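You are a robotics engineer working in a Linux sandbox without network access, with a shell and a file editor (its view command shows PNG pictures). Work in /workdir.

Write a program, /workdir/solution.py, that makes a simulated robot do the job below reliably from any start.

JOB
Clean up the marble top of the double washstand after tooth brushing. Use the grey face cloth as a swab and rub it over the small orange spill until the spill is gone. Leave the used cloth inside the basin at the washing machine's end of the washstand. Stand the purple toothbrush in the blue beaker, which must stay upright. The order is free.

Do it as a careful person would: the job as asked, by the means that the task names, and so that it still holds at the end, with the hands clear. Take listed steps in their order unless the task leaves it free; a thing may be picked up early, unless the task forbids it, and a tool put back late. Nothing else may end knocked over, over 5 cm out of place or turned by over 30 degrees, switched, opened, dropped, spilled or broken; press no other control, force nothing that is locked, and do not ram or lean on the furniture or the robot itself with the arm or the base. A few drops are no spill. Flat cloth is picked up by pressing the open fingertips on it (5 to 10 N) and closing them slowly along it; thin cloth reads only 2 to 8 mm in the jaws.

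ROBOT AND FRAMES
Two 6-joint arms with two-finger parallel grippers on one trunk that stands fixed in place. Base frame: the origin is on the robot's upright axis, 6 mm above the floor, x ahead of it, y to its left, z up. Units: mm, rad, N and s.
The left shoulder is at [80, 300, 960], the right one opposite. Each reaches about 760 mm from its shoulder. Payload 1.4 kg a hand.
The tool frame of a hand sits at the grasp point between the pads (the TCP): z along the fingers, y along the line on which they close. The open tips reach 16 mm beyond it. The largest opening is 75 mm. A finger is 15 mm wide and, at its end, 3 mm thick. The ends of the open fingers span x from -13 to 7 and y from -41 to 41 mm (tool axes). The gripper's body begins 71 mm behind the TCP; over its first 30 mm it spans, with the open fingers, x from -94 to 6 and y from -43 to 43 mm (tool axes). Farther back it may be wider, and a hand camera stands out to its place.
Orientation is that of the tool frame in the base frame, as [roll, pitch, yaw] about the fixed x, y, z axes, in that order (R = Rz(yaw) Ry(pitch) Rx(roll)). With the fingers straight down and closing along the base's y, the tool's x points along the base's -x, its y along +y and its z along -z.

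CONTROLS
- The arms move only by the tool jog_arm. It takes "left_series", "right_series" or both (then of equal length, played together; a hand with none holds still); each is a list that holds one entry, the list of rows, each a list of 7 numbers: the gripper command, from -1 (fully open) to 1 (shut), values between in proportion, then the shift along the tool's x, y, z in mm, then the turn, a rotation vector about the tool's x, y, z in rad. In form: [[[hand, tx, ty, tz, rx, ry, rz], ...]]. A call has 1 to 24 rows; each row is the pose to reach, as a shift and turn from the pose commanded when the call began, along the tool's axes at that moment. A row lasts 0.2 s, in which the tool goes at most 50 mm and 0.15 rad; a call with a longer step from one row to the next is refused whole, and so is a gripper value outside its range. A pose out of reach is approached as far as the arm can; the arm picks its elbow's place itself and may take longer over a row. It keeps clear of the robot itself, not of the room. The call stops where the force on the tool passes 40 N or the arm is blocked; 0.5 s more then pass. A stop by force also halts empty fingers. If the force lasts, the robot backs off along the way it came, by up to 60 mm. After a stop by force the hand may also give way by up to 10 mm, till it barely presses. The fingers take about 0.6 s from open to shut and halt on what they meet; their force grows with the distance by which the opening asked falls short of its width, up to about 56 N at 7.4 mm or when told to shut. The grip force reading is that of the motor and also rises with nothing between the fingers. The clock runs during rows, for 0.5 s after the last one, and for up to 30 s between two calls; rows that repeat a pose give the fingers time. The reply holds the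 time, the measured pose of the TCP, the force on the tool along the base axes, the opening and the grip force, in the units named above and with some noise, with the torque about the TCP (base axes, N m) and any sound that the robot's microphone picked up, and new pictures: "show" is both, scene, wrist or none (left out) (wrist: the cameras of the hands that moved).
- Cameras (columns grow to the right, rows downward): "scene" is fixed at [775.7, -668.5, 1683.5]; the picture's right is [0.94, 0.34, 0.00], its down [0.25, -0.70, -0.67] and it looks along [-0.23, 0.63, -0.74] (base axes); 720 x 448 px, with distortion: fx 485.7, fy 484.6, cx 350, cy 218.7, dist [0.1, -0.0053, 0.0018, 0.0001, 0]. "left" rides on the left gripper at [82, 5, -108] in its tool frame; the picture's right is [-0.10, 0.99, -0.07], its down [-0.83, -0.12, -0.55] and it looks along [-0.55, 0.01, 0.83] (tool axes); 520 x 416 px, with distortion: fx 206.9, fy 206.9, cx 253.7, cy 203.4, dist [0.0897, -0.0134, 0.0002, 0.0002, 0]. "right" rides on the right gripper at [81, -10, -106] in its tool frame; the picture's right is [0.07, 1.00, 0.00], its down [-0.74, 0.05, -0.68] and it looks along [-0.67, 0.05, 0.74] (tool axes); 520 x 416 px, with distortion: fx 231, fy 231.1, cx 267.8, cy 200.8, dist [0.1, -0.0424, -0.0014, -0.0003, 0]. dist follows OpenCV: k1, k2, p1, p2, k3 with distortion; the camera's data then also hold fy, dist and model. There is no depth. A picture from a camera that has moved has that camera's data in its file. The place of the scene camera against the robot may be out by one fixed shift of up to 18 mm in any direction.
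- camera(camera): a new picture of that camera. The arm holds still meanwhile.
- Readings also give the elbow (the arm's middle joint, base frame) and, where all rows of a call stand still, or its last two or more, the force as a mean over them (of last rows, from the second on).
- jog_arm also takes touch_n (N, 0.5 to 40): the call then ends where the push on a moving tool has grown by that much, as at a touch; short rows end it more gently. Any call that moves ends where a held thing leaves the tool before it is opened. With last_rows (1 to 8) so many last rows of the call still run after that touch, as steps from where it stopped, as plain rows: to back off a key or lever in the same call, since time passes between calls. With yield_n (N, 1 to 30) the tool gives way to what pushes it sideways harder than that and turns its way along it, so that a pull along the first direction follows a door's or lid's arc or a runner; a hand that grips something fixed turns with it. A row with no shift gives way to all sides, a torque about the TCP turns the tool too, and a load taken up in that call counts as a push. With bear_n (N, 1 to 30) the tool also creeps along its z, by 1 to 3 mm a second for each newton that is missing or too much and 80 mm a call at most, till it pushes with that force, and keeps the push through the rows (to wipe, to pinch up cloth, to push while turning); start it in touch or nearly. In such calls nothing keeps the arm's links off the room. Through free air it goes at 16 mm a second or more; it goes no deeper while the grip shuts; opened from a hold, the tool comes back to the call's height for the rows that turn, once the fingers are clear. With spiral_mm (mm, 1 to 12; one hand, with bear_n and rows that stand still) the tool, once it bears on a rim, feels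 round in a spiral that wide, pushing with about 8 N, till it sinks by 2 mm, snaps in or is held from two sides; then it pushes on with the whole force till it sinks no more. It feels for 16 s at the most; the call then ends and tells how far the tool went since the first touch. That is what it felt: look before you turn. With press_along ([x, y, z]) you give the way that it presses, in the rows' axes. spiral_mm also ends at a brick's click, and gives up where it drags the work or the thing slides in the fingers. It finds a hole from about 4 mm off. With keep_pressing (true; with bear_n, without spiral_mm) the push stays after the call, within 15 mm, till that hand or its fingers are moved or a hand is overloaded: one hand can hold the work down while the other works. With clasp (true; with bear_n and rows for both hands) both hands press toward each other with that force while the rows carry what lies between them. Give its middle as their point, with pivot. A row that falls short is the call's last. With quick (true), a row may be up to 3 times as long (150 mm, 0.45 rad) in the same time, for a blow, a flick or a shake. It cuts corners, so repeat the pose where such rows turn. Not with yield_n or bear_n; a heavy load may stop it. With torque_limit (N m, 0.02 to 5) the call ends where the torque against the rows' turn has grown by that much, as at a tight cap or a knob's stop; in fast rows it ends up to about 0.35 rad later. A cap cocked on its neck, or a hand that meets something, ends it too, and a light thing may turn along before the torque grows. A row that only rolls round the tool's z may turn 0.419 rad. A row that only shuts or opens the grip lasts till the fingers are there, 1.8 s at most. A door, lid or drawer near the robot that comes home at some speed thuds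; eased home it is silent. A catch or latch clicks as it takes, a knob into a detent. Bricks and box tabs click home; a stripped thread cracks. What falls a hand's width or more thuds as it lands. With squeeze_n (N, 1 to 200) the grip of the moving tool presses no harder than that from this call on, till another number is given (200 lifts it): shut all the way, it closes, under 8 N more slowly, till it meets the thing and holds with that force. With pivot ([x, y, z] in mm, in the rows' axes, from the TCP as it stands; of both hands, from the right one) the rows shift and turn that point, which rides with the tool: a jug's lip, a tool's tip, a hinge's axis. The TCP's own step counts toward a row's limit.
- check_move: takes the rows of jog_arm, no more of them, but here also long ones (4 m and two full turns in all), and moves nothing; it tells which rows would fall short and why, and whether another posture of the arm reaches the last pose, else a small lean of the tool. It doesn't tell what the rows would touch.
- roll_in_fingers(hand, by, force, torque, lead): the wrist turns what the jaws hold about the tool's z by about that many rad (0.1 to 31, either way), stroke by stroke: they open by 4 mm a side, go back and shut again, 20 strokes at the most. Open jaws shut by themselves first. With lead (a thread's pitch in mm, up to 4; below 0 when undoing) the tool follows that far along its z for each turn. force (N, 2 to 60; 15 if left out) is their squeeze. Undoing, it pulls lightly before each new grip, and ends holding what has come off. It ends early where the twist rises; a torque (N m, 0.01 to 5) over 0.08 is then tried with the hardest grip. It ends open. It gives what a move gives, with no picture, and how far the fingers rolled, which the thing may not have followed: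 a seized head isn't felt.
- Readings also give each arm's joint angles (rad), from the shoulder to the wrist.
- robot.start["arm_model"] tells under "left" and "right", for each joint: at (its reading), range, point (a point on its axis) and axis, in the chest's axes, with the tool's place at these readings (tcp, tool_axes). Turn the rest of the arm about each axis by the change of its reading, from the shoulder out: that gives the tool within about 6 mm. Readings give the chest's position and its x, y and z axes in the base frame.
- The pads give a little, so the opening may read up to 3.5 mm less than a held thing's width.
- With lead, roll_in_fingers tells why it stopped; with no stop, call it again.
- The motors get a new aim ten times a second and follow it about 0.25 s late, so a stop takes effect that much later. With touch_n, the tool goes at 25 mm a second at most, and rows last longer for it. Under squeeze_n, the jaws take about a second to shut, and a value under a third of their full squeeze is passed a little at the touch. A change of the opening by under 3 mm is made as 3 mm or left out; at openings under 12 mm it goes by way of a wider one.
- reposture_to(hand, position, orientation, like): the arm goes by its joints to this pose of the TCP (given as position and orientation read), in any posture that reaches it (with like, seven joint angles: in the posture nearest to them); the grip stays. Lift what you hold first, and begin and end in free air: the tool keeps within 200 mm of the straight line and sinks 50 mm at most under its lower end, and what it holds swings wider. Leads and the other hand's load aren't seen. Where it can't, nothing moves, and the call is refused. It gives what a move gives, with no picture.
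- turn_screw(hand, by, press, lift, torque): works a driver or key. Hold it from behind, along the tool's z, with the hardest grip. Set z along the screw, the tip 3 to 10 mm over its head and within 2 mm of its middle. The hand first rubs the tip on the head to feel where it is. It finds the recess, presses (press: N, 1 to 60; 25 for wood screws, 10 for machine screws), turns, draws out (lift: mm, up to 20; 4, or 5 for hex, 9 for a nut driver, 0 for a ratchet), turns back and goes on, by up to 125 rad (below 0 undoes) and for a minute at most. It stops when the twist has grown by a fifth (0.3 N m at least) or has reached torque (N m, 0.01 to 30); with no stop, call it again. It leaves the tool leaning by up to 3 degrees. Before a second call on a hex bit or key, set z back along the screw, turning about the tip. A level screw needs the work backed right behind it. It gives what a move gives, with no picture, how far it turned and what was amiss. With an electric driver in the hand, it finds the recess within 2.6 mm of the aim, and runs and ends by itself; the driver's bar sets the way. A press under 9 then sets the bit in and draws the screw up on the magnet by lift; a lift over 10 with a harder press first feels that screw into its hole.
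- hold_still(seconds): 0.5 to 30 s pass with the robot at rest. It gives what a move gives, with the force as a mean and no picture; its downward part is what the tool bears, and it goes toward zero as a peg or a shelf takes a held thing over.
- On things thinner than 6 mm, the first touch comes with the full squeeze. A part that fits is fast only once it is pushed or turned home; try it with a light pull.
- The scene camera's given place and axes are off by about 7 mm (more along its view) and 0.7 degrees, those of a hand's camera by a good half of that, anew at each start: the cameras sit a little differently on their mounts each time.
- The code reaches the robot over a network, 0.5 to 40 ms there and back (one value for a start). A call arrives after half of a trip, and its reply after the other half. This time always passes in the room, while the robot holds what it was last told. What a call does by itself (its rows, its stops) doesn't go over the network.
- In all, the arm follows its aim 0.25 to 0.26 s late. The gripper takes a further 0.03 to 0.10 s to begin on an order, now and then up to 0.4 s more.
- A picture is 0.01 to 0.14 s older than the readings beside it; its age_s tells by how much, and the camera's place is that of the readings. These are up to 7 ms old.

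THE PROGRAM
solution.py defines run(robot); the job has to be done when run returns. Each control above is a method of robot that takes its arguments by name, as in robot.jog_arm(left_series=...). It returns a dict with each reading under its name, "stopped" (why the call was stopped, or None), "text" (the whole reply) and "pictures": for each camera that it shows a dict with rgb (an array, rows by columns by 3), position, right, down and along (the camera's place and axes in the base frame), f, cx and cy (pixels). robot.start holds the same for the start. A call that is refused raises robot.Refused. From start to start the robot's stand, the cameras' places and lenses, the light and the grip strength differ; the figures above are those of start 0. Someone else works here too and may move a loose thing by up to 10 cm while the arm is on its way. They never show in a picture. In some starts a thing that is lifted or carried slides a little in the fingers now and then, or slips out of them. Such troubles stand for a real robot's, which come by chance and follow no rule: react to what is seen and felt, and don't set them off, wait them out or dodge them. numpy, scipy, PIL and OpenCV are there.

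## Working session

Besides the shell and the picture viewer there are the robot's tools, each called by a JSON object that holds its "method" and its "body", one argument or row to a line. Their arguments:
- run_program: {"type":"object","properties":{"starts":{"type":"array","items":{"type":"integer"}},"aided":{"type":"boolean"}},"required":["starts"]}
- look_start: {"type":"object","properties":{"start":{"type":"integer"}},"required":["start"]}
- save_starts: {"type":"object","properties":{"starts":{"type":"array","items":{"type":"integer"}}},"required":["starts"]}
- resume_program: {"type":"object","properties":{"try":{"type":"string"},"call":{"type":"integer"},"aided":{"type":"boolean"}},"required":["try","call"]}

Start 0 reads:
time: 0.0
left_position: [306.3, 299.7, 885.7]
left_orientation: [3.14, 0.004, 3.134]
left_contact_force: [-0.3, -0.7, -0.6]
left_wrist_torque: [-0.01, 0.0, -0.02]
left_gripper_width: 74.9
left_grip_force: 0.1
left_joint angles: [0.003, 0.136, 0.0, 2.063, 0.939, 1.573, -0.005]
left_elbow: [115.7, 300.0, 1222.0]
right_position: [400.4, -297.2, 885.8]
right_orientation: [3.136, 0.016, -3.131]
right_contact_force: [-0.5, 0.1, 0.4]
right_wrist_torque: [0.01, 0.04, -0.01]
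right_gripper_width: 74.9
right_grip_force: 0.0
right_joint angles: [0.005, 0.463, 0.0, 1.627, 1.037, 1.566, -0.005]
right_elbow: [198.1, -298.9, 1196.0]
chest position: [0.0, 0.0, 960.2]
chest axes: [[1.0, 0.0, 0.0], [0.0, 1.0, 0.0], [0.0, 0.0, 1.0]]
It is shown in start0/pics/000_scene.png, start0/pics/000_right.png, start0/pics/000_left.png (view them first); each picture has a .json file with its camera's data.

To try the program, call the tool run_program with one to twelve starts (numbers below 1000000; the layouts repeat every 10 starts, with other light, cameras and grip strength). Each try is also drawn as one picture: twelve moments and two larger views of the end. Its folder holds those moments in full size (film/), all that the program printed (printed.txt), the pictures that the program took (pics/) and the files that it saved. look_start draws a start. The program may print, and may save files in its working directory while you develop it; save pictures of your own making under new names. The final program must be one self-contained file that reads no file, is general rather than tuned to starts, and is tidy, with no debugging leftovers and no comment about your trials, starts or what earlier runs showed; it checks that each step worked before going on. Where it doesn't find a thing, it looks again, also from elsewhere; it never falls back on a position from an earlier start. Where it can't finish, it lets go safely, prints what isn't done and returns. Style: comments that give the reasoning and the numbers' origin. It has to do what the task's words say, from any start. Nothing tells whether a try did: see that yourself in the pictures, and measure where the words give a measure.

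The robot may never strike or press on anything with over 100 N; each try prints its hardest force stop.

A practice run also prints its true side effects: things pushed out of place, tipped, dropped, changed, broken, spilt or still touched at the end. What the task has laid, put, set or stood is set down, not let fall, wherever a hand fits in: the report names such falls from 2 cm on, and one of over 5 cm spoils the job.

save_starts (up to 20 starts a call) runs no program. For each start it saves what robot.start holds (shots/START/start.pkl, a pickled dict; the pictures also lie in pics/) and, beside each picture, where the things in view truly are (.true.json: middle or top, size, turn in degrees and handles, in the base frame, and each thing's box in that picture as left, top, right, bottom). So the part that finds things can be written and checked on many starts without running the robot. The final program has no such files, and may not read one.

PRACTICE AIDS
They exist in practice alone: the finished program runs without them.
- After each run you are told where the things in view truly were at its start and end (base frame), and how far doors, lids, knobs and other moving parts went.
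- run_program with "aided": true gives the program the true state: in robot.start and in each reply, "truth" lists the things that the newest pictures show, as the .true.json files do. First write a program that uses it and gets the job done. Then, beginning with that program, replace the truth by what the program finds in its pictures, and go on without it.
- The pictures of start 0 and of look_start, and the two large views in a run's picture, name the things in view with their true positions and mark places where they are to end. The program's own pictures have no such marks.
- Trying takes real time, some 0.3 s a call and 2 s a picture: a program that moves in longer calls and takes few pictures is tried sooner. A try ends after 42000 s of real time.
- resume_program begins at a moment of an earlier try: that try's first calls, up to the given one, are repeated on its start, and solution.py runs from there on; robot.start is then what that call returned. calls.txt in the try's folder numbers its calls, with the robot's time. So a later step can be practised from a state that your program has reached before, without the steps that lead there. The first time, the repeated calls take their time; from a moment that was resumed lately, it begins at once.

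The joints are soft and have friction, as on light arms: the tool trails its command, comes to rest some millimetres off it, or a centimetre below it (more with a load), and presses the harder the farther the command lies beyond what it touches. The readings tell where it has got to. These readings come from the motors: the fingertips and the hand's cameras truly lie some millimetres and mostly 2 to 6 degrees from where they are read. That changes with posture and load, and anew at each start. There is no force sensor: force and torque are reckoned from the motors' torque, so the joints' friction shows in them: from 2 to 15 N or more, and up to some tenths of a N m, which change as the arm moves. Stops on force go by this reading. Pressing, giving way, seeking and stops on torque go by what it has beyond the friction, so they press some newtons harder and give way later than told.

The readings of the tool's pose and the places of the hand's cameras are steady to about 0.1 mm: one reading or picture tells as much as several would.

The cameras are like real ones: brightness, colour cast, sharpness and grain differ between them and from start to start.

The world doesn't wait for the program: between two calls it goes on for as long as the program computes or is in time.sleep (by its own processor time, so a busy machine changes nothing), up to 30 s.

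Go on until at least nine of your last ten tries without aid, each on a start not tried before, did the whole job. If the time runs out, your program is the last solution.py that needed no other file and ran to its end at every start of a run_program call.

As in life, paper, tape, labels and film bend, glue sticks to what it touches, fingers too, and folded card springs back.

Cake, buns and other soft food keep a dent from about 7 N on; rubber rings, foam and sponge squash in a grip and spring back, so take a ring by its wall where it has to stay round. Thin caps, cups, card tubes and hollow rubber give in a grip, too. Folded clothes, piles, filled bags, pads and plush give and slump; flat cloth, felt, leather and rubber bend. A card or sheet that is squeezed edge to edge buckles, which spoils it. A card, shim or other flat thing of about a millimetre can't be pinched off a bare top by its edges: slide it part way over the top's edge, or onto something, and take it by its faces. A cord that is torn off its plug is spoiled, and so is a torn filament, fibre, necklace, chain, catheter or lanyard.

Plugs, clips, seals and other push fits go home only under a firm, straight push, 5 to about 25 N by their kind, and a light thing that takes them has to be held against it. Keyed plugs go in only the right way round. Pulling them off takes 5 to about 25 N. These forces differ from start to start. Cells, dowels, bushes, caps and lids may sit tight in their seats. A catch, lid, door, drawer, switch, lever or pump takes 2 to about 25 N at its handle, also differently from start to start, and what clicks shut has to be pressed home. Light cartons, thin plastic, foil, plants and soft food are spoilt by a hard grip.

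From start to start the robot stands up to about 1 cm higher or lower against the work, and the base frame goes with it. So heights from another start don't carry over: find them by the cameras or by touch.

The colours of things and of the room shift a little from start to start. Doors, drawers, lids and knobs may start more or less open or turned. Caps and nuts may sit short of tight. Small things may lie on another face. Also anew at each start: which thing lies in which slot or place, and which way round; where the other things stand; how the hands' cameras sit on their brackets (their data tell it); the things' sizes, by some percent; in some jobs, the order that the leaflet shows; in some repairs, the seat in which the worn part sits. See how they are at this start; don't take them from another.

```bash
cd /workdir; ls -laR . | head -50; cat start0/pics/*.json; nproc; free -g; python3 -c "import cv2, scipy, numpy; print(cv2.__version__, scipy.__version__, numpy.__version__)"
```

```text
.:
total 16
drwxr-xr-x  4 agent agent 4096 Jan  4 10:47 .
drwxr-xr-x 22 root  root  4096 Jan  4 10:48 ..
drwxr-xr-x  2 agent agent 4096 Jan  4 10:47 pics
drwxr-xr-x  3 agent agent 4096 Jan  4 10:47 start0

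./pics:
total 8
drwxr-xr-x 2 agent agent 4096 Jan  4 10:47 .
drwxr-xr-x 4 agent agent 4096 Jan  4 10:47 ..

./start0:
total 12
drwxr-xr-x 3 agent agent 4096 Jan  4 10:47 .
drwxr-xr-x 4 agent agent 4096 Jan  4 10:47 ..
drwxr-xr-x 2 agent agent 4096 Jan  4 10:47 pics

./start0/pics:
total 1008
drwxr-xr-x 2 agent agent   4096 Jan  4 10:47 .
drwxr-xr-x 3 agent agent   4096 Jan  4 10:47 ..
-rw-r--r-- 1 agent agent    272 Jan  1  1970 000_left.json
-rw-r--r-- 1 agent agent 285332 Jan  1  1970 000_left.png
-rw-r--r-- 1 agent agent    272 Jan  1  1970 000_right.json
-rw-r--r-- 1 agent agent 258482 Jan  1  1970 000_right.png
-rw-r--r-- 1 agent agent    270 Jan  1  1970 000_scene.json
-rw-r--r-- 1 agent agent 460291 Jan  1  1970 000_scene.png
{"position": [223.3, 305.9, 993.2], "right": [0.106, 0.9917, 0.0729], "down": [0.8229, -0.1287, 0.5534], "along": [0.5583, 0.0014, -0.8297], "f": 206.9, "cx": 253.7, "cy": 203.4, "fy": 206.9, "dist": [0.0897, -0.0134, 0.0002, 0.0002, 0], "model": "radial", "age_s": 0.043}{"position": [317.8, -309.6, 990.9], "right": [-0.0784, 0.9969, 0.0011], "down": [0.7236, 0.0561, 0.688], "along": [0.6857, 0.0548, -0.7257], "f": 231.0, "cx": 267.8, "cy": 200.8, "fy": 231.1, "dist": [0.1, -0.0424, -0.0014, -0.0003, 0], "model": "radial", "age_s": 0.022}{"position": [775.7, -668.5, 1683.5], "right": [0.942, 0.3357, 0.0], "down": [0.2488, -0.6983, -0.6712], "along": [-0.2253, 0.6322, -0.7413], "f": 485.7, "cx": 350.0, "cy": 218.7, "fy": 484.6, "dist": [0.1, -0.0053, 0.0018, 0.0001, 0], "model": "radial", "age_s": 0.049}2
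               total        used        free      shared  buff/cache   available
Mem:               3           0           3           0           0           3
Swap:              0           0           0
4.12.0 1.16.1 2.3.5
```

View /workdir/start0/pics/000_scene.png

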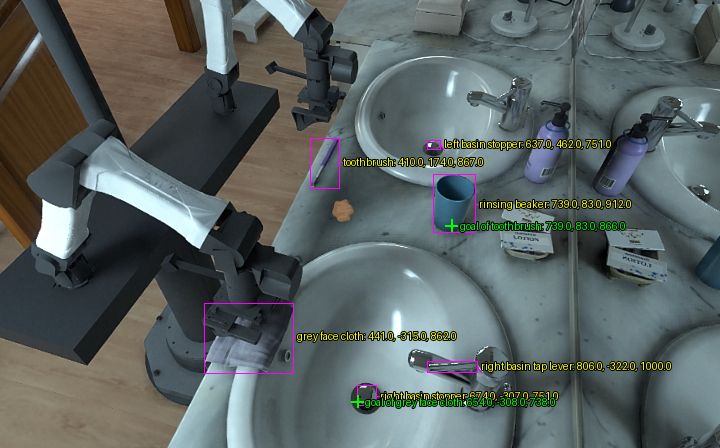

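View /workdir/start0/pics/000_right.png

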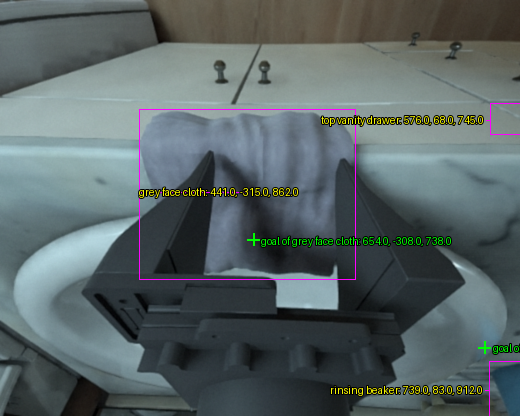

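View /workdir/start0/pics/000_left.png

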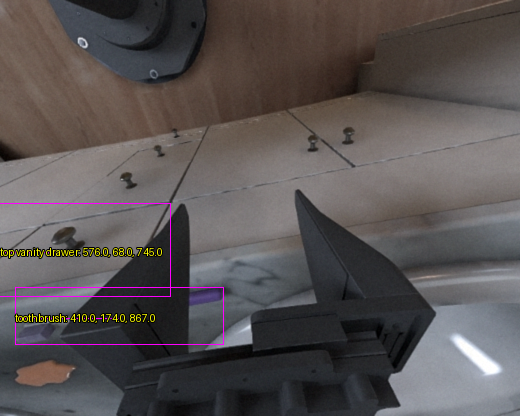

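{"method": "save_starts", "body": {
  "starts": [0,1,2,3,4,5,6,7,8,9,10,11,12,13,14,15,16,17,18,19]
}}

```text
shots/0: start.pkl, pics/000_scene.true.json, pics/000_right.true.json, pics/000_left.true.json
shots/1: start.pkl, pics/000_scene.true.json, pics/000_right.true.json, pics/000_left.true.json
shots/2: start.pkl, pics/000_scene.true.json, pics/000_right.true.json, pics/000_left.true.json
shots/3: start.pkl, pics/000_scene.true.json, pics/000_right.true.json, pics/000_left.true.json
shots/4: start.pkl, pics/000_scene.true.json, pics/000_right.true.json, pics/000_left.true.json
shots/5: start.pkl, pics/000_scene.true.json, pics/000_right.true.json, pics/000_left.true.json
shots/6: start.pkl, pics/000_scene.true.json, pics/000_right.true.json, pics/000_left.true.json
shots/7: start.pkl, pics/000_scene.true.json, pics/000_right.true.json, pics/000_left.true.json
shots/8: start.pkl, pics/000_scene.true.json, pics/000_right.true.json, pics/000_left.true.json
shots/9: start.pkl, pics/000_scene.true.json, pics/000_right.true.json, pics/000_left.true.json
shots/10: start.pkl, pics/000_scene.true.json, pics/000_right.true.json, pics/000_left.true.json
shots/11: start.pkl, pics/000_scene.true.json, pics/000_right.true.json, pics/000_left.true.json
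shots/12: start.pkl, pics/000_scene.true.json, pics/000_right.true.json, pics/000_left.true.json
shots/13: start.pkl, pics/000_scene.true.json, pics/000_right.true.json, pics/000_left.true.json
shots/14: start.pkl, pics/000_scene.true.json, pics/000_right.true.json, pics/000_left.true.json
shots/15: start.pkl, pics/000_scene.true.json, pics/000_right.true.json, pics/000_left.true.json
shots/16: start.pkl, pics/000_scene.true.json, pics/000_right.true.json, pics/000_left.true.json
shots/17: start.pkl, pics/000_scene.true.json, pics/000_right.true.json, pics/000_left.true.json
shots/18: start.pkl, pics/000_scene.true.json, pics/000_right.true.json, pics/000_left.true.json
shots/19: start.pkl, pics/000_scene.true.json, pics/000_right.true.json, pics/000_left.true.json
```

{"method": "look_start", "body": {
  "start": 1
}}

```text
time: 0.0
left_position: [236.2, 463.9, 1034.6]
left_orientation: [3.128, -0.002, -3.135]
left_contact_force: [0.0, -1.0, -0.1]
left_wrist_torque: [-0.02, -0.01, 0.0]
left_gripper_width: 74.9
left_grip_force: 0.1
left_joint angles: [-0.632, 0.023, 0.0, 1.585, 1.527, 1.583, -0.627]
left_elbow: [81.0, 315.2, 1224.1]
right_position: [306.2, -297.8, 884.6]
right_orientation: [3.135, 0.005, -3.129]
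right_contact_force: [-0.1, 0.6, 0.1]
right_wrist_torque: [-0.03, -0.05, 0.0]
right_gripper_width: 74.9
right_grip_force: 0.0
right_joint angles: [0.005, 0.136, 0.0, 2.066, 0.932, 1.564, -0.007]
right_elbow: [116.2, -299.9, 1222.1]
chest position: [0.1, -0.1, 960.1]
chest axes: [[1.0, 0.0, 0.0], [0.0, 1.0, 0.0], [0.0, 0.0, 1.0]]
pictures: runs/002_start1/pics/000_scene.png, runs/002_start1/pics/000_right.png, runs/002_start1/pics/000_left.png
```

```bash
cd /workdir; ls shots/0 shots/0/pics; cat shots/0/pics/000_scene.true.json; echo; python3 -c "
import pickle
d=pickle.load(open('shots/0/start.pkl','rb'))
for k,v in d.items():
    if k=='pictures':
        for c,p in v.items(): print(c,{a:(b if a!='rgb' else b.shape) for a,b in p.items()})
    else: print(k,':',v)
"
python3 -c "
import cv2,numpy as np
for s in (0,10):
  ims=[cv2.imread(f'shots/{i}/pics/000_scene.png') for i in range(s,s+10)]
  for i,im in enumerate(ims): cv2.putText(im,str(i+s),(10,30),0,1,(0,255,255),2)
  cv2.imwrite(f'pics/m{s}a.png',np.vstack([np.hstack(ims[0:2]),np.hstack(ims[2:4]),np.hstack(ims[4:6])]))
  cv2.imwrite(f'pics/m{s}b.png',np.vstack([np.hstack(ims[6:8]),np.hstack(ims[8:10])]))
"
```

```text
shots/0:
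pics
start.pkl

shots/0/pics:
000_left.json
000_left.png
000_left.true.json
000_right.json
000_right.png
000_right.true.json
000_scene.json
000_scene.png
000_scene.true.json
{"time_s": 0.0, "things": [{"name": "grey face cloth", "centre": [441.0, -315.0, 862.0], "corners": [[509.0, -373.0, 871.0], [502.0, -244.0, 871.0], [394.0, -251.0, 852.0], [398.0, -382.0, 823.0]], "top_z": 881.0, "own_corners": [[398.0, -251.0, 824.0], [398.0, -382.0, 823.0], [509.0, -373.0, 871.0], [502.0, -244.0, 871.0]], "lies_open": 0.75, "box": [204, 303, 293, 373]}, {"name": "right basin", "top": [654.0, -308.0, 738.0], "size": [240.0, 160.0], "yaw": -87.0}, {"name": "toothbrush", "centre": [410.0, 174.0, 867.0], "size": [182.0, 12.0, 16.0], "yaw": -89.0, "tilt": 0, "foot_top_z": [859.0, 875.0], "box": [310, 138, 339, 188]}, {"name": "rinsing beaker", "centre": [739.0, 83.0, 912.0], "size": [80.0, 78.0, 105.0], "yaw": -72.0, "tilt": 0, "foot_top_z": [859.0, 965.0], "box": [433, 174, 475, 232]}, {"name": "right basin stopper", "centre": [674.0, -307.0, 751.0], "moves": "slides", "axis": [0.0, 0.0, 1.0], "now": 15.0, "shut_open": [0.0, 15.0], "box": [357, 385, 376, 405]}, {"name": "top vanity drawer", "centre": [576.0, 68.0, 745.0], "handles": [[384.0, 59.0, 761.0]], "moves": "slides", "axis": [-1.0, -0.05, 0.0], "now": 0.0, "shut_open": [0.0, 336.0]}, {"name": "left basin stopper", "centre": [637.0, 462.0, 751.0], "moves": "slides", "axis": [0.0, 0.0, 1.0], "now": 15.0, "shut_open": [0.0, 15.0], "box": [427, 140, 440, 149]}, {"name": "right basin tap lever", "centre": [806.0, -322.0, 1000.0], "handles": [[789.0, -330.0, 1001.0]], "moves": "turns", "axis": [-0.42, 0.91, 0.0], "pivot": [857.0, -298.0, 998.0], "now": -0.0, "shut_open": [0.0, 28.0], "box": [427, 361, 477, 372]}]}
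stopped : None
text : time: 0.0
left_position: [306.3, 299.7, 885.7]
left_orientation: [3.14, 0.004, 3.134]
left_contact_force: [-0.3, -0.7, -0.6]
left_wrist_torque: [-0.01, 0.0, -0.02]
left_gripper_width: 74.9
left_grip_force: 0.1
left_joint angles: [0.003, 0.136, 0.0, 2.063, 0.939, 1.573, -0.005]
left_elbow: [115.7, 300.0, 1222.0]
right_position: [400.4, -297.2, 885.8]
right_orientation: [3.136, 0.016, -3.131]
right_contact_force: [-0.5, 0.1, 0.4]
right_wrist_torque: [0.01, 0.04, -0.01]
right_gripper_width: 74.9
right_grip_force: 0.0
right_joint angles: [0.005, 0.463, 0.0, 1.627, 1.037, 1.566, -0.005]
right_elbow: [198.1, -298.9, 1196.0]
chest position: [0.0, 0.0, 960.2]
chest axes: [[1.0, 0.0, 0.0], [0.0, 1.0, 0.0], [0.0, 0.0, 1.0]]
time : 0.0
left_position : [306.3, 299.7, 885.7]
left_orientation : [3.14, 0.004, 3.134]
left_contact_force : [-0.3, -0.7, -0.6]
left_wrist_torque : [-0.01, 0.0, -0.02]
left_gripper_width : 74.9
left_grip_force : 0.1
left_joint angles : [0.003, 0.136, 0.0, 2.063, 0.939, 1.573, -0.005]
left_elbow : [115.7, 300.0, 1222.0]
right_position : [400.4, -297.2, 885.8]
right_orientation : [3.136, 0.016, -3.131]
right_contact_force : [-0.5, 0.1, 0.4]
right_wrist_torque : [0.01, 0.04, -0.01]
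right_gripper_width : 74.9
right_grip_force : 0.0
right_joint angles : [0.005, 0.463, 0.0, 1.627, 1.037, 1.566, -0.005]
right_elbow : [198.1, -298.9, 1196.0]
chest position : [0.0, 0.0, 960.2]
chest axes : [[1.0, 0.0, 0.0], [0.0, 1.0, 0.0], [0.0, 0.0, 1.0]]
scene {'position': array([ 775.7, -668.5, 1683.5]), 'right': array([0.942 , 0.3357, 0.    ]), 'down': array([ 0.2488, -0.6983, -0.6712]), 'along': array([-0.2253,  0.6322, -0.7413]), 'f': 485.7, 'cx': 350.0, 'cy': 218.7, 'fy': 484.6, 'dist': array([ 0.1   , -0.0053,  0.0018,  0.0001,  0.    ]), 'model': 'radial', 'age_s': 0.049, 'rgb': (448, 720, 3)}
right {'position': array([ 317.8, -309.6,  990.9]), 'right': array([-0.0784,  0.9969,  0.0011]), 'down': array([0.7236, 0.0561, 0.688 ]), 'along': array([ 0.6857,  0.0548, -0.7257]), 'f': 231.0, 'cx': 267.8, 'cy': 200.8, 'fy': 231.1, 'dist': array([ 0.1   , -0.0424, -0.0014, -0.0003,  0.    ]), 'model': 'radial', 'age_s': 0.022, 'rgb': (416, 520, 3)}
left {'position': array([223.3, 305.9, 993.2]), 'right': array([0.106 , 0.9917, 0.0729]), 'down': array([ 0.8229, -0.1287,  0.5534]), 'along': array([ 0.5583,  0.0014, -0.8297]), 'f': 206.9, 'cx': 253.7, 'cy': 203.4, 'fy': 206.9, 'dist': array([ 0.0897, -0.0134,  0.0002,  0.0002,  0.    ]), 'model': 'radial', 'age_s': 0.043, 'rgb': (416, 520, 3)}
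arm_model : {'left': {'at': [0.00279, 0.13648, 0.0, 2.06263, 0.93934, 1.57184, -0.00454], 'range': [[-2.58309, 3.01942], [-1.53589, 2.05949], [0.0, 0.0], [0.03491, 3.05433], [-1.53589, 1.53589], [0.03491, 3.10669], [-2.05949, 2.05949]], 'point': [[60.0, 300.0, -40.9], [80.0, 299.9, 0.0], [80.0, 299.9, 0.0], [115.9, 299.8, 261.5], [349.4, 299.2, 166.1], [389.1, 299.1, 92.2], [349.7, 299.3, 56.8]], 'axis': [[0.0, 0.0, -1.0], [0.0027, 1.0, 0.0], [0.0, 0.0, 0.0], [0.0027, 1.0, 0.0], [0.0027, 1.0, 0.0], [1.0, -0.0027, 0.0032], [-0.0033, -0.0011, 1.0]], 'slides': [False, False, False, False, False, False, False], 'tcp': [306.2, 299.7, -74.4], 'tool_axes': [[-1.0, 0.0073, -0.0032], [0.0073, 1.0, 0.0011], [0.0033, 0.0011, -1.0]]}, 'right': {'at': [0.00559, 0.46321, 0.0, 1.62577, 1.03673, 1.56504, -0.00489], 'range': [[-2.58309, 3.01942], [-1.53589, 2.05949], [0.0, 0.0], [0.03491, 3.05433], [-1.53589, 1.53589], [0.03491, 3.10669], [-2.05949, 2.05949]], 'point': [[60.0, -300.0, -40.9], [80.0, -299.9, 0.0], [80.0, -299.9, 0.0], [197.9, -299.2, 236.2], [440.5, -297.8, 167.0], [481.2, -297.6, 93.6], [442.2, -297.7, 57.7]], 'axis': [[0.0, 0.0, 1.0], [-0.0056, 1.0, 0.0], [0.0, 0.0, 0.0], [-0.0056, 1.0, 0.0], [-0.0056, 1.0, 0.0], [-0.9999, -0.0056, -0.0159], [0.0158, 0.0058, -0.9999]], 'slides': [False, False, False, False, False, False, False], 'tcp': [400.3, -297.4, -74.0], 'tool_axes': [[-0.9998, -0.0105, -0.0159], [-0.0105, 0.9999, 0.0056], [0.0158, 0.0058, -0.9999]]}}
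```

View /workdir/pics/m0a.png

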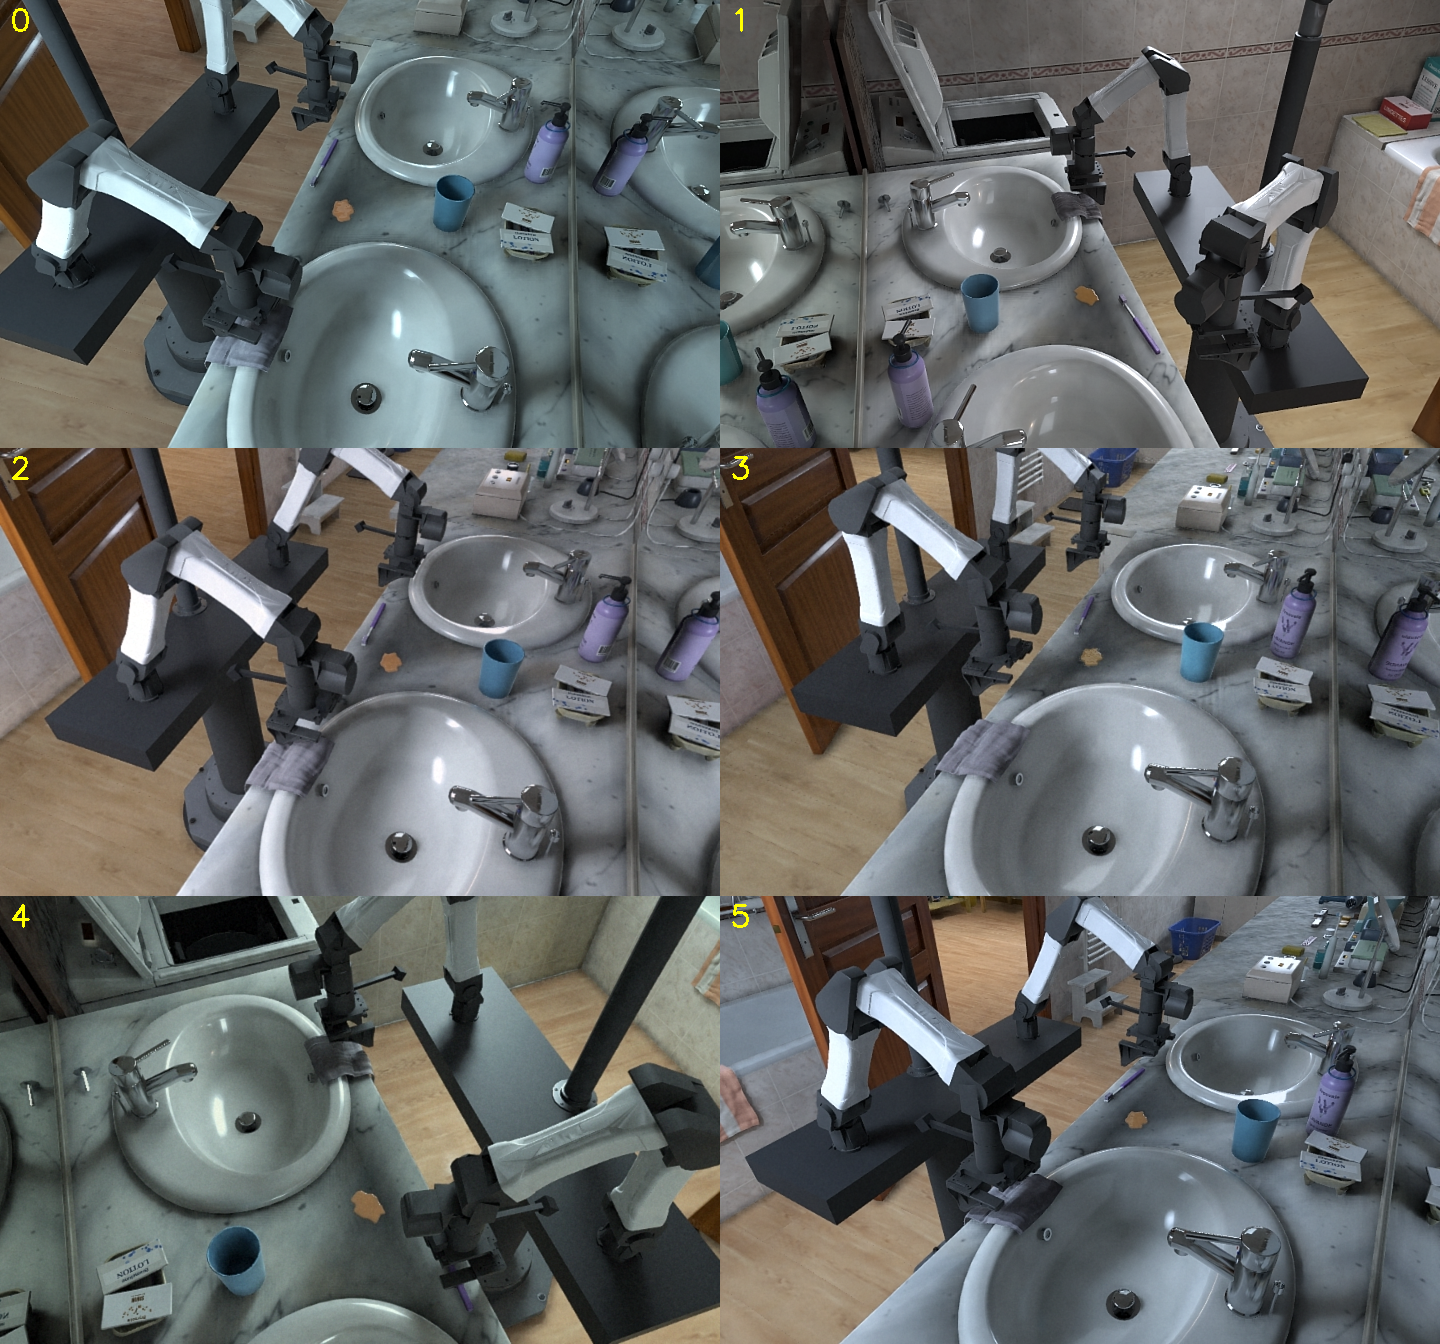

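View /workdir/pics/m0b.png

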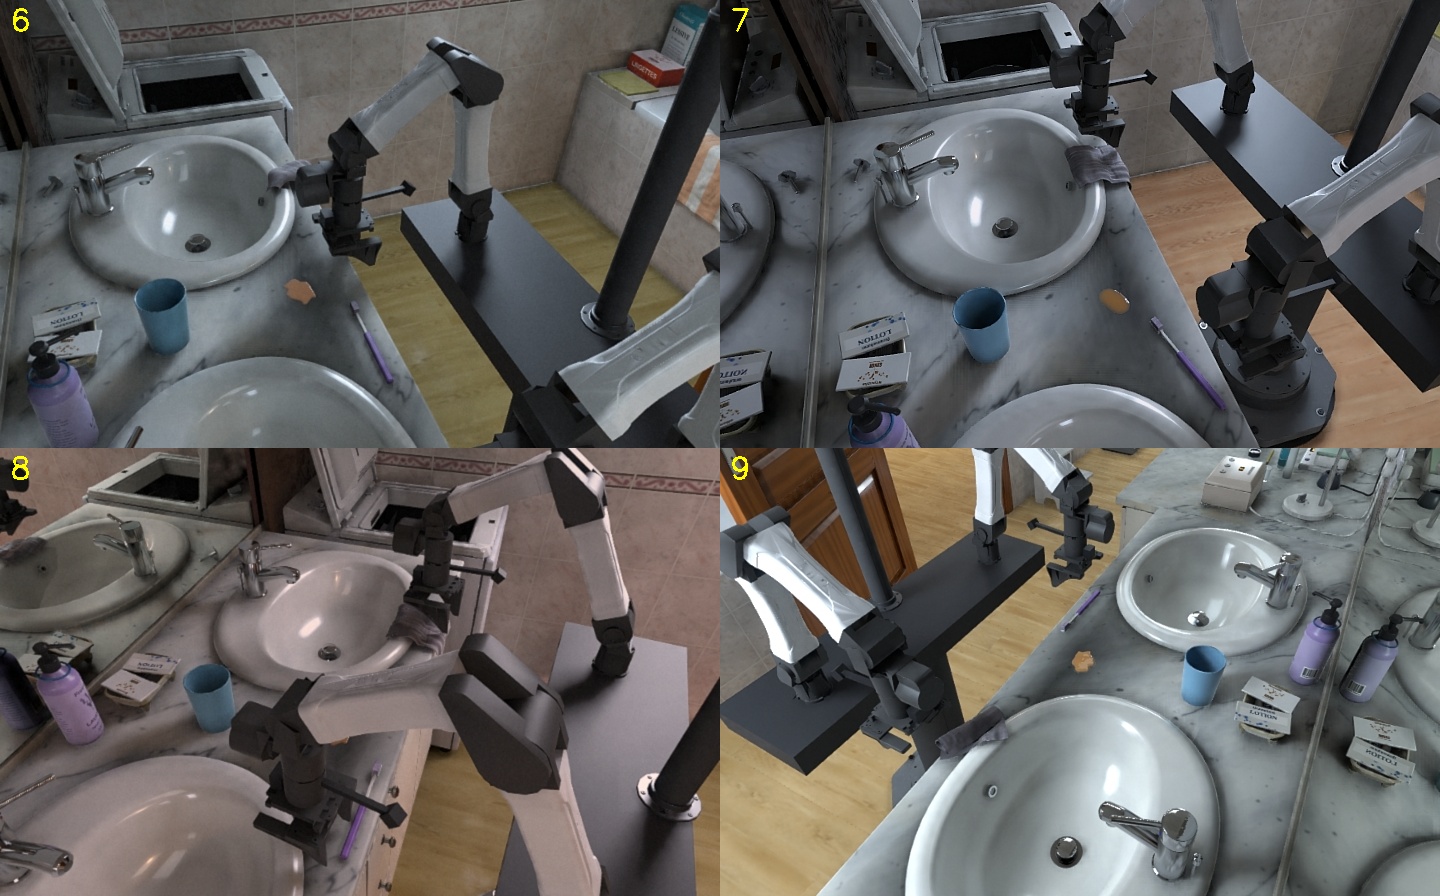

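```bash
cd /workdir; cat > tab.py <<'E'
import json,pickle,sys,glob
for i in map(int,sys.argv[1:]):
    d=pickle.load(open(f'shots/{i}/start.pkl','rb'))
    T={}
    for c in ('scene','left','right'):
        for t in json.load(open(f'shots/{i}/pics/000_{c}.true.json'))['things']: T[t['name']]=t
    print('==',i,'L',d['left_position'],'R',d['right_position'],'cam',d['pictures']['scene']['position'],d['pictures']['scene']['f'],d['pictures']['left']['f'],d['pictures']['right']['f'])
    for n in ('grey face cloth','toothbrush','rinsing beaker','right basin'):
        if n in T: print('  ',n[:10],{k:v for k,v in T[n].items() if k not in('name','box','own_corners','tilt')})
    print('  ',[n for n in T if n not in ('grey face cloth','toothbrush','rinsing beaker','right basin','right basin stopper','top vanity drawer','left basin stopper','right basin tap lever')])
E
python3 tab.py 0 1 2 3 4 5 6 7 8 9 10 11 12 13 | sed 's/\.0\b//g'
```

```text
== 0 L [306.3, 299.7, 885.7] R [400.4, -297.2, 885.8] cam [ 775.7 -668.5 1683.5] 485.7 206.9 231
   grey face  {'centre': [441, -315, 862], 'corners': [[509, -373, 871], [502, -244, 871], [394, -251, 852], [398, -382, 823]], 'top_z': 881, 'lies_open': 0.75}
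   toothbrush {'centre': [410, 174, 867], 'size': [182, 12, 16], 'yaw': -89, 'foot_top_z': [859, 875]}
   rinsing be {'centre': [739, 83, 912], 'size': [80, 78, 105], 'yaw': -72, 'foot_top_z': [859, 965]}
   right basi {'top': [654, -308, 738], 'size': [240, 160], 'yaw': -87}
   []
== 1 L [236.2, 463.9, 1034.6] R [306.2, -297.8, 884.6] cam [ 651.2 1103.8 1808. ] 589.4 226.7 205.3
   grey face  {'centre': [377, -242, 876], 'corners': [[447, -299, 885], [436, -170, 886], [328, -179, 866], [335, -310, 837]], 'top_z': 895, 'lies_open': 0.75}
   toothbrush {'centre': [339, 228, 882], 'size': [182, 12, 16], 'yaw': -79, 'foot_top_z': [874, 890]}
   rinsing be {'centre': [671, 153, 926], 'size': [80, 78, 105], 'yaw': -80, 'foot_top_z': [874, 979]}
   right basi {'top': [589, -229, 753], 'size': [240, 160], 'yaw': -86}
   []
== 2 L [399.2, 299.8, 886.7] R [397.8, -297.4, 885.4] cam [ 740.8 -821.2 1599.5] 483.2 226.9 222.9
   grey face  {'centre': [429, -365, 863], 'corners': [[493, -429, 872], [496, -300, 872], [387, -298, 852], [381, -429, 824]], 'top_z': 881, 'lies_open': 0.75}
   toothbrush {'centre': [436, 103, 868], 'size': [182, 12, 16], 'yaw': -87, 'foot_top_z': [860, 876]}
   rinsing be {'centre': [754, -19, 913], 'size': [80, 78, 105], 'yaw': -93, 'foot_top_z': [860, 965]}
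   right basi {'top': [642, -375, 739], 'size': [240, 160], 'yaw': -92}
   []
== 3 L [307.3, 302.3, 885.3] R [304.6, -297.3, 884.4] cam [ 721.7 -989.1 1529.8] 486.5 185.6 208.2
   grey face  {'centre': [388, -477, 877], 'corners': [[449, -544, 886], [457, -415, 886], [349, -409, 866], [337, -539, 838]], 'top_z': 895, 'lies_open': 0.75}
   toothbrush {'centre': [427, 29, 882], 'size': [182, 12, 16], 'yaw': -85, 'foot_top_z': [874, 890]}
   rinsing be {'centre': [724, -119, 927], 'size': [80, 78, 105], 'yaw': -111, 'foot_top_z': [874, 979]}
   right basi {'top': [600, -496, 753], 'size': [240, 160], 'yaw': -94}
   ['second vanity drawer']
== 4 L [299.9, 243.5, 885.4] R [307.9, -300.4, 885.5] cam [ 610.2  523.4 1761.2] 536.4 205.3 206.5
   grey face  {'centre': [378, -247, 873], 'corners': [[445, -307, 881], [439, -178, 882], [331, -183, 862], [333, -314, 834]], 'top_z': 891, 'lies_open': 0.75}
   toothbrush {'centre': [352, 238, 878], 'size': [182, 12, 16], 'yaw': -90, 'foot_top_z': [870, 886]}
   rinsing be {'centre': [678, 157, 923], 'size': [80, 78, 105], 'yaw': -99, 'foot_top_z': [870, 975]}
   right basi {'top': [590, -243, 749], 'size': [240, 160], 'yaw': -88}
   ['second vanity drawer']
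== 5 L [399.2, 300.1, 885.4] R [398.5, -300.5, 884.4] cam [ 902.1 -740.2 1493.7] 484.9 232.4 207.8
   grey face  {'centre': [451, -275, 861], 'corners': [[517, -337, 869], [515, -208, 870], [406, -210, 850], [405, -341, 822]], 'top_z': 879, 'lies_open': 0.75}
   toothbrush {'centre': [441, 191, 866], 'size': [182, 12, 16], 'yaw': -94, 'foot_top_z': [858, 874]}
   rinsing be {'centre': [777, 84, 911], 'size': [80, 78, 105], 'yaw': -101, 'foot_top_z': [858, 963]}
   right basi {'top': [663, -277, 737], 'size': [240, 160], 'yaw': -89}
   ['second vanity drawer']
== 6 L [304.4, 300.8, 887.1] R [306, -300.2, 884] cam [ 672.1  576.8 1684. ] 613.4 209.8 240.8
   grey face  {'centre': [386, -587, 895], 'corners': [[442, -551, 883], [424, -532, 906], [318, -607, 886], [370, -653, 878]], 'top_z': 916, 'lies_open': 0.39}
   toothbrush {'centre': [385, -71, 882], 'size': [182, 12, 16], 'yaw': -90, 'foot_top_z': [874, 890]}
   rinsing be {'centre': [705, -189, 926], 'size': [80, 78, 105], 'yaw': -89, 'foot_top_z': [874, 979]}
   right basi {'top': [593, -584, 753], 'size': [240, 160], 'yaw': -90}
   ['second vanity drawer']
== 7 L [393, 303.6, 887.9] R [394.4, -302.3, 885.7] cam [ 809.6  629.7 1650.4] 541.4 209.4 221.8
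   grey face  {'centre': [450, -222, 860], 'corners': [[508, -291, 869], [521, -162, 870], [413, -152, 850], [397, -282, 821]], 'top_z': 879, 'lies_open': 0.75}
   toothbrush {'centre': [514, 272, 866], 'size': [182, 12, 16], 'yaw': -81, 'foot_top_z': [858, 874]}
   rinsing be {'centre': [795, 117, 910], 'size': [80, 78, 105], 'yaw': -93, 'foot_top_z': [858, 963]}
   right basi {'top': [661, -248, 737], 'size': [240, 160], 'yaw': -96}
   ['second vanity drawer']
== 8 L [396.1, 299.1, 886] R [398.2, -300.9, 885] cam [ 187.4  668.  1571.7] 513.2 221.6 222.7
   grey face  {'centre': [452, -266, 860], 'corners': [[523, -321, 869], [508, -192, 869], [401, -206, 849], [412, -336, 821]], 'top_z': 879, 'lies_open': 0.75}
   toothbrush {'centre': [385, 223, 865], 'size': [182, 12, 16], 'yaw': -84, 'foot_top_z': [857, 873]}
   rinsing be {'centre': [712, 156, 910], 'size': [80, 78, 105], 'yaw': -76, 'foot_top_z': [857, 962]}
   right basi {'top': [663, -246, 736], 'size': [240, 160], 'yaw': -84}
   ['second vanity drawer', 'left basin tap lever']
== 9 L [306.5, 300.1, 884.9] R [306, -300.1, 884.5] cam [ 899.8 -633.6 1646.1] 493.3 208.4 211.2
   grey face  {'centre': [434, -236, 879], 'corners': [[509, -222, 890], [423, -160, 875], [391, -290, 887], [415, -310, 873]], 'top_z': 894, 'lies_open': 0.49}
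   toothbrush {'centre': [422, 206, 877], 'size': [182, 12, 16], 'yaw': -90, 'foot_top_z': [869, 885]}
   rinsing be {'centre': [773, 83, 922], 'size': [80, 78, 105], 'yaw': -73, 'foot_top_z': [869, 974]}
   right basi {'top': [657, -296, 748], 'size': [240, 160], 'yaw': -88}
   ['talc jar lid']
== 10 L [306, 302.5, 885.9] R [399.9, -301.3, 885.6] cam [ 826.7 -603.6 1714.5] 499.4 236.1 222.6
   grey face  {'centre': [441, -315, 862], 'corners': [[509, -373, 871], [502, -244, 871], [394, -251, 852], [398, -382, 823]], 'top_z': 881, 'lies_open': 0.75}
   toothbrush {'centre': [410, 174, 867], 'size': [182, 12, 16], 'yaw': -89, 'foot_top_z': [859, 875]}
   rinsing be {'centre': [739, 83, 912], 'size': [80, 78, 105], 'yaw': -72, 'foot_top_z': [859, 965]}
   right basi {'top': [654, -308, 738], 'size': [240, 160], 'yaw': -87}
   []
== 11 L [236.4, 463.7, 1034.7] R [306.8, -299.5, 884.3] cam [ 628.4  767.8 1663.2] 607.3 229.9 221
   grey face  {'centre': [377, -242, 876], 'corners': [[447, -299, 885], [436, -170, 886], [328, -179, 866], [335, -310, 837]], 'top_z': 895, 'lies_open': 0.75}
   toothbrush {'centre': [339, 228, 882], 'size': [182, 12, 16], 'yaw': -79, 'foot_top_z': [874, 890]}
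   rinsing be {'centre': [671, 153, 926], 'size': [80, 78, 105], 'yaw': -80, 'foot_top_z': [874, 979]}
   right basi {'top': [589, -229, 753], 'size': [240, 160], 'yaw': -86}
   []
== 12 L [398.9, 302, 886.7] R [397.7, -297.3, 885.5] cam [ 649.2 -878.6 1555.8] 471.1 215.9 246
   grey face  {'centre': [429, -365, 863], 'corners': [[493, -429, 872], [496, -300, 872], [387, -298, 852], [381, -429, 824]], 'top_z': 881, 'lies_open': 0.75}
   toothbrush {'centre': [436, 103, 868], 'size': [182, 12, 16], 'yaw': -87, 'foot_top_z': [860, 876]}
   rinsing be {'centre': [754, -19, 913], 'size': [80, 78, 105], 'yaw': -93, 'foot_top_z': [860, 965]}
   right basi {'top': [642, -375, 739], 'size': [240, 160], 'yaw': -92}
   []
== 13 L [307.2, 300, 884.5] R [303.5, -302.8, 884.5] cam [ 243.7 -812.8 1751.1] 443.5 253.4 229.1
   grey face  {'centre': [388, -477, 877], 'corners': [[449, -544, 886], [457, -415, 886], [349, -409, 866], [337, -539, 838]], 'top_z': 895, 'lies_open': 0.75}
   toothbrush {'centre': [427, 29, 882], 'size': [182, 12, 16], 'yaw': -85, 'foot_top_z': [874, 890]}
   rinsing be {'centre': [724, -119, 927], 'size': [80, 78, 105], 'yaw': -111, 'foot_top_z': [874, 979]}
   right basi {'top': [600, -496, 753], 'size': [240, 160], 'yaw': -94}
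   ['second vanity drawer']
```

View /workdir/pics/m10a.png

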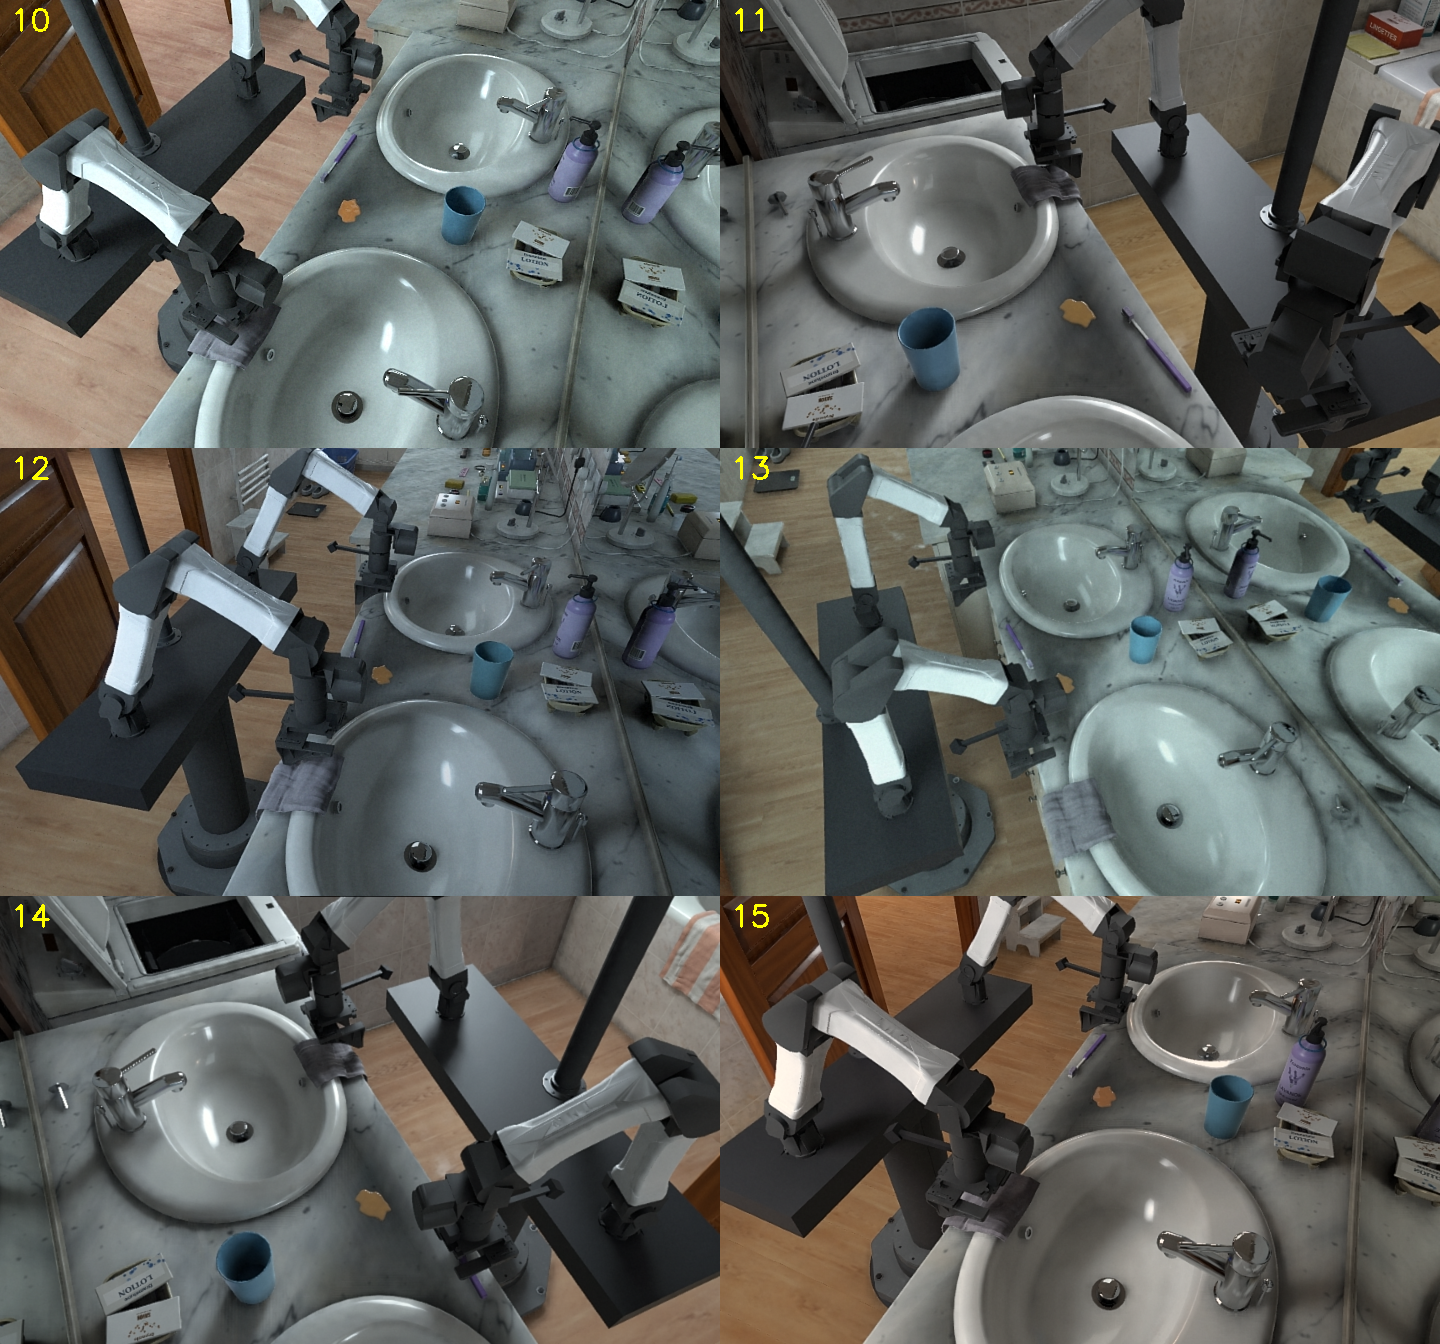

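```bash
mkdir -p /workdir/dev; cd /workdir; cat > dev/base.py <<'E'
import numpy as np, pickle
from scipy.spatial.transform import Rotation as Rot
np.set_printoptions(precision=1, suppress=True, linewidth=200)
DOWN=np.diag([-1.,1,-1])
def Rz(a): return Rot.from_euler('z',a).as_matrix()
def Ry(a): return Rot.from_euler('y',a).as_matrix()
def Rx(a): return Rot.from_euler('x',a).as_matrix()
class B:
    def __init__(s,robot):
        s.robot=robot; s.r=dict(robot.start); s.g={'left':-1,'right':-1}; s.log=[]; s.T={}; s.up(robot.start,'start')
    def up(s,r,tag):
        s.r.update(r); s.log.append((tag,r))
        t=r.get('truth')
        if t:
            if isinstance(t,dict): t=t.get('things',t)
            for x in t: s.T[x['name']]=x
        return r
    def pose(s,h): return np.array(s.r[h+'_position']),Rot.from_euler('xyz',s.r[h+'_orientation']).as_matrix()
    def st(s,h,tag=''):
        r=s.r; print(tag,'t',r['time'],'p',r[h+'_position'],'F',r[h+'_contact_force'],'w',r[h+'_gripper_width'],r[h+'_grip_force'],'stop',r['stopped'])
    def rows(s,h,rows,**k):
        k.setdefault('show','none')
        return s.up(s.robot.jog_arm(**{h+'_series':[[list(map(float,x)) for x in rows]]},**k),'jog')
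    def go(s,h,p,R=None,step=35,tag='',**k):
        p0,R0=s.pose(h); R=R0 if R is None else R
        d=R0.T@(np.array(p)-p0); w=Rot.from_matrix(R0.T@R).as_rotvec()
        n=int(min(24,max(1,np.ceil(np.linalg.norm(d)/step),np.ceil(np.linalg.norm(w)/.12))))
        r=s.rows(h,[[s.g[h],*(d*i/n),*(w*i/n)] for i in range(1,n+1)],**k)
        p1,R1=s.pose(h)
        s.st(h,f'{tag} {h} err {p1-p} {np.degrees(Rot.from_matrix(R1@R.T).as_rotvec())}')
        return r
    def cam(s,c): return s.up(s.robot.camera(camera=c),'cam')
    def save(s): pickle.dump(s.log,open('log.pkl','wb'))
E
cat dev/base.py > solution.py; cat >> solution.py <<'E'
def run(robot):
    b=B(robot)
    try: go(b,robot)
    finally: b.save()
def go(b,robot):
    print([a for a in dir(robot) if not a.startswith('_')])
    for h,sg in (('left',1),('right',-1)):
        p,R=b.pose(h)
        b.go(h,[p[0],p[1],max(p[2],980)])
        b.go(h,[330,sg*300,1100],Ry(-.5)@DOWN)
        r=b.go(h,[330,sg*300,1100],Ry(-.5)@DOWN)
        b.cam(h)
    print(r['text'])
    r=b.cam('scene'); print(r.keys(), r['text'])
    r=robot.check_move(right_series=[[[-1,0,0,100,0,0,0],[-1,0,0,900,0,0,0]]]); print(r)
    c=b.T['grey face cloth']; print(c)
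    h='right'
    x,y,z=c['centre']; x+=15
    b.go(h,[x,y,c['top_z']+100],DOWN); b.cam(h)
    b.go(h,[x,y,c['top_z']+45],DOWN); b.cam(h)
    r=b.go(h,[x,y,c['top_z']-10],DOWN,step=5,touch_n=5); print(r['text']); b.cam(h)
    r=b.rows(h,[[-1,0,0,0,0,0,0]]*5,bear_n=7); b.st(h,'bear'); print(r['text'])
    r=b.rows(h,[[g,0,0,0,0,0,0] for g in np.linspace(-.85,1,12)],bear_n=7); b.st(h,'closed'); b.g[h]=1
    b.cam(h); b.cam('scene')
    b.go(h,[x,y,c['top_z']+120],DOWN); b.cam(h); b.cam('scene'); print(b.T['grey face cloth'])
    r=b.up(robot.hold_still(seconds=1),'hold'); print(r['text'])
    b.go('left',[380,100,1000],Rz(-1.0)@Ry(-.9)@DOWN); b.cam('left')
E
```

```text
(no output)
```

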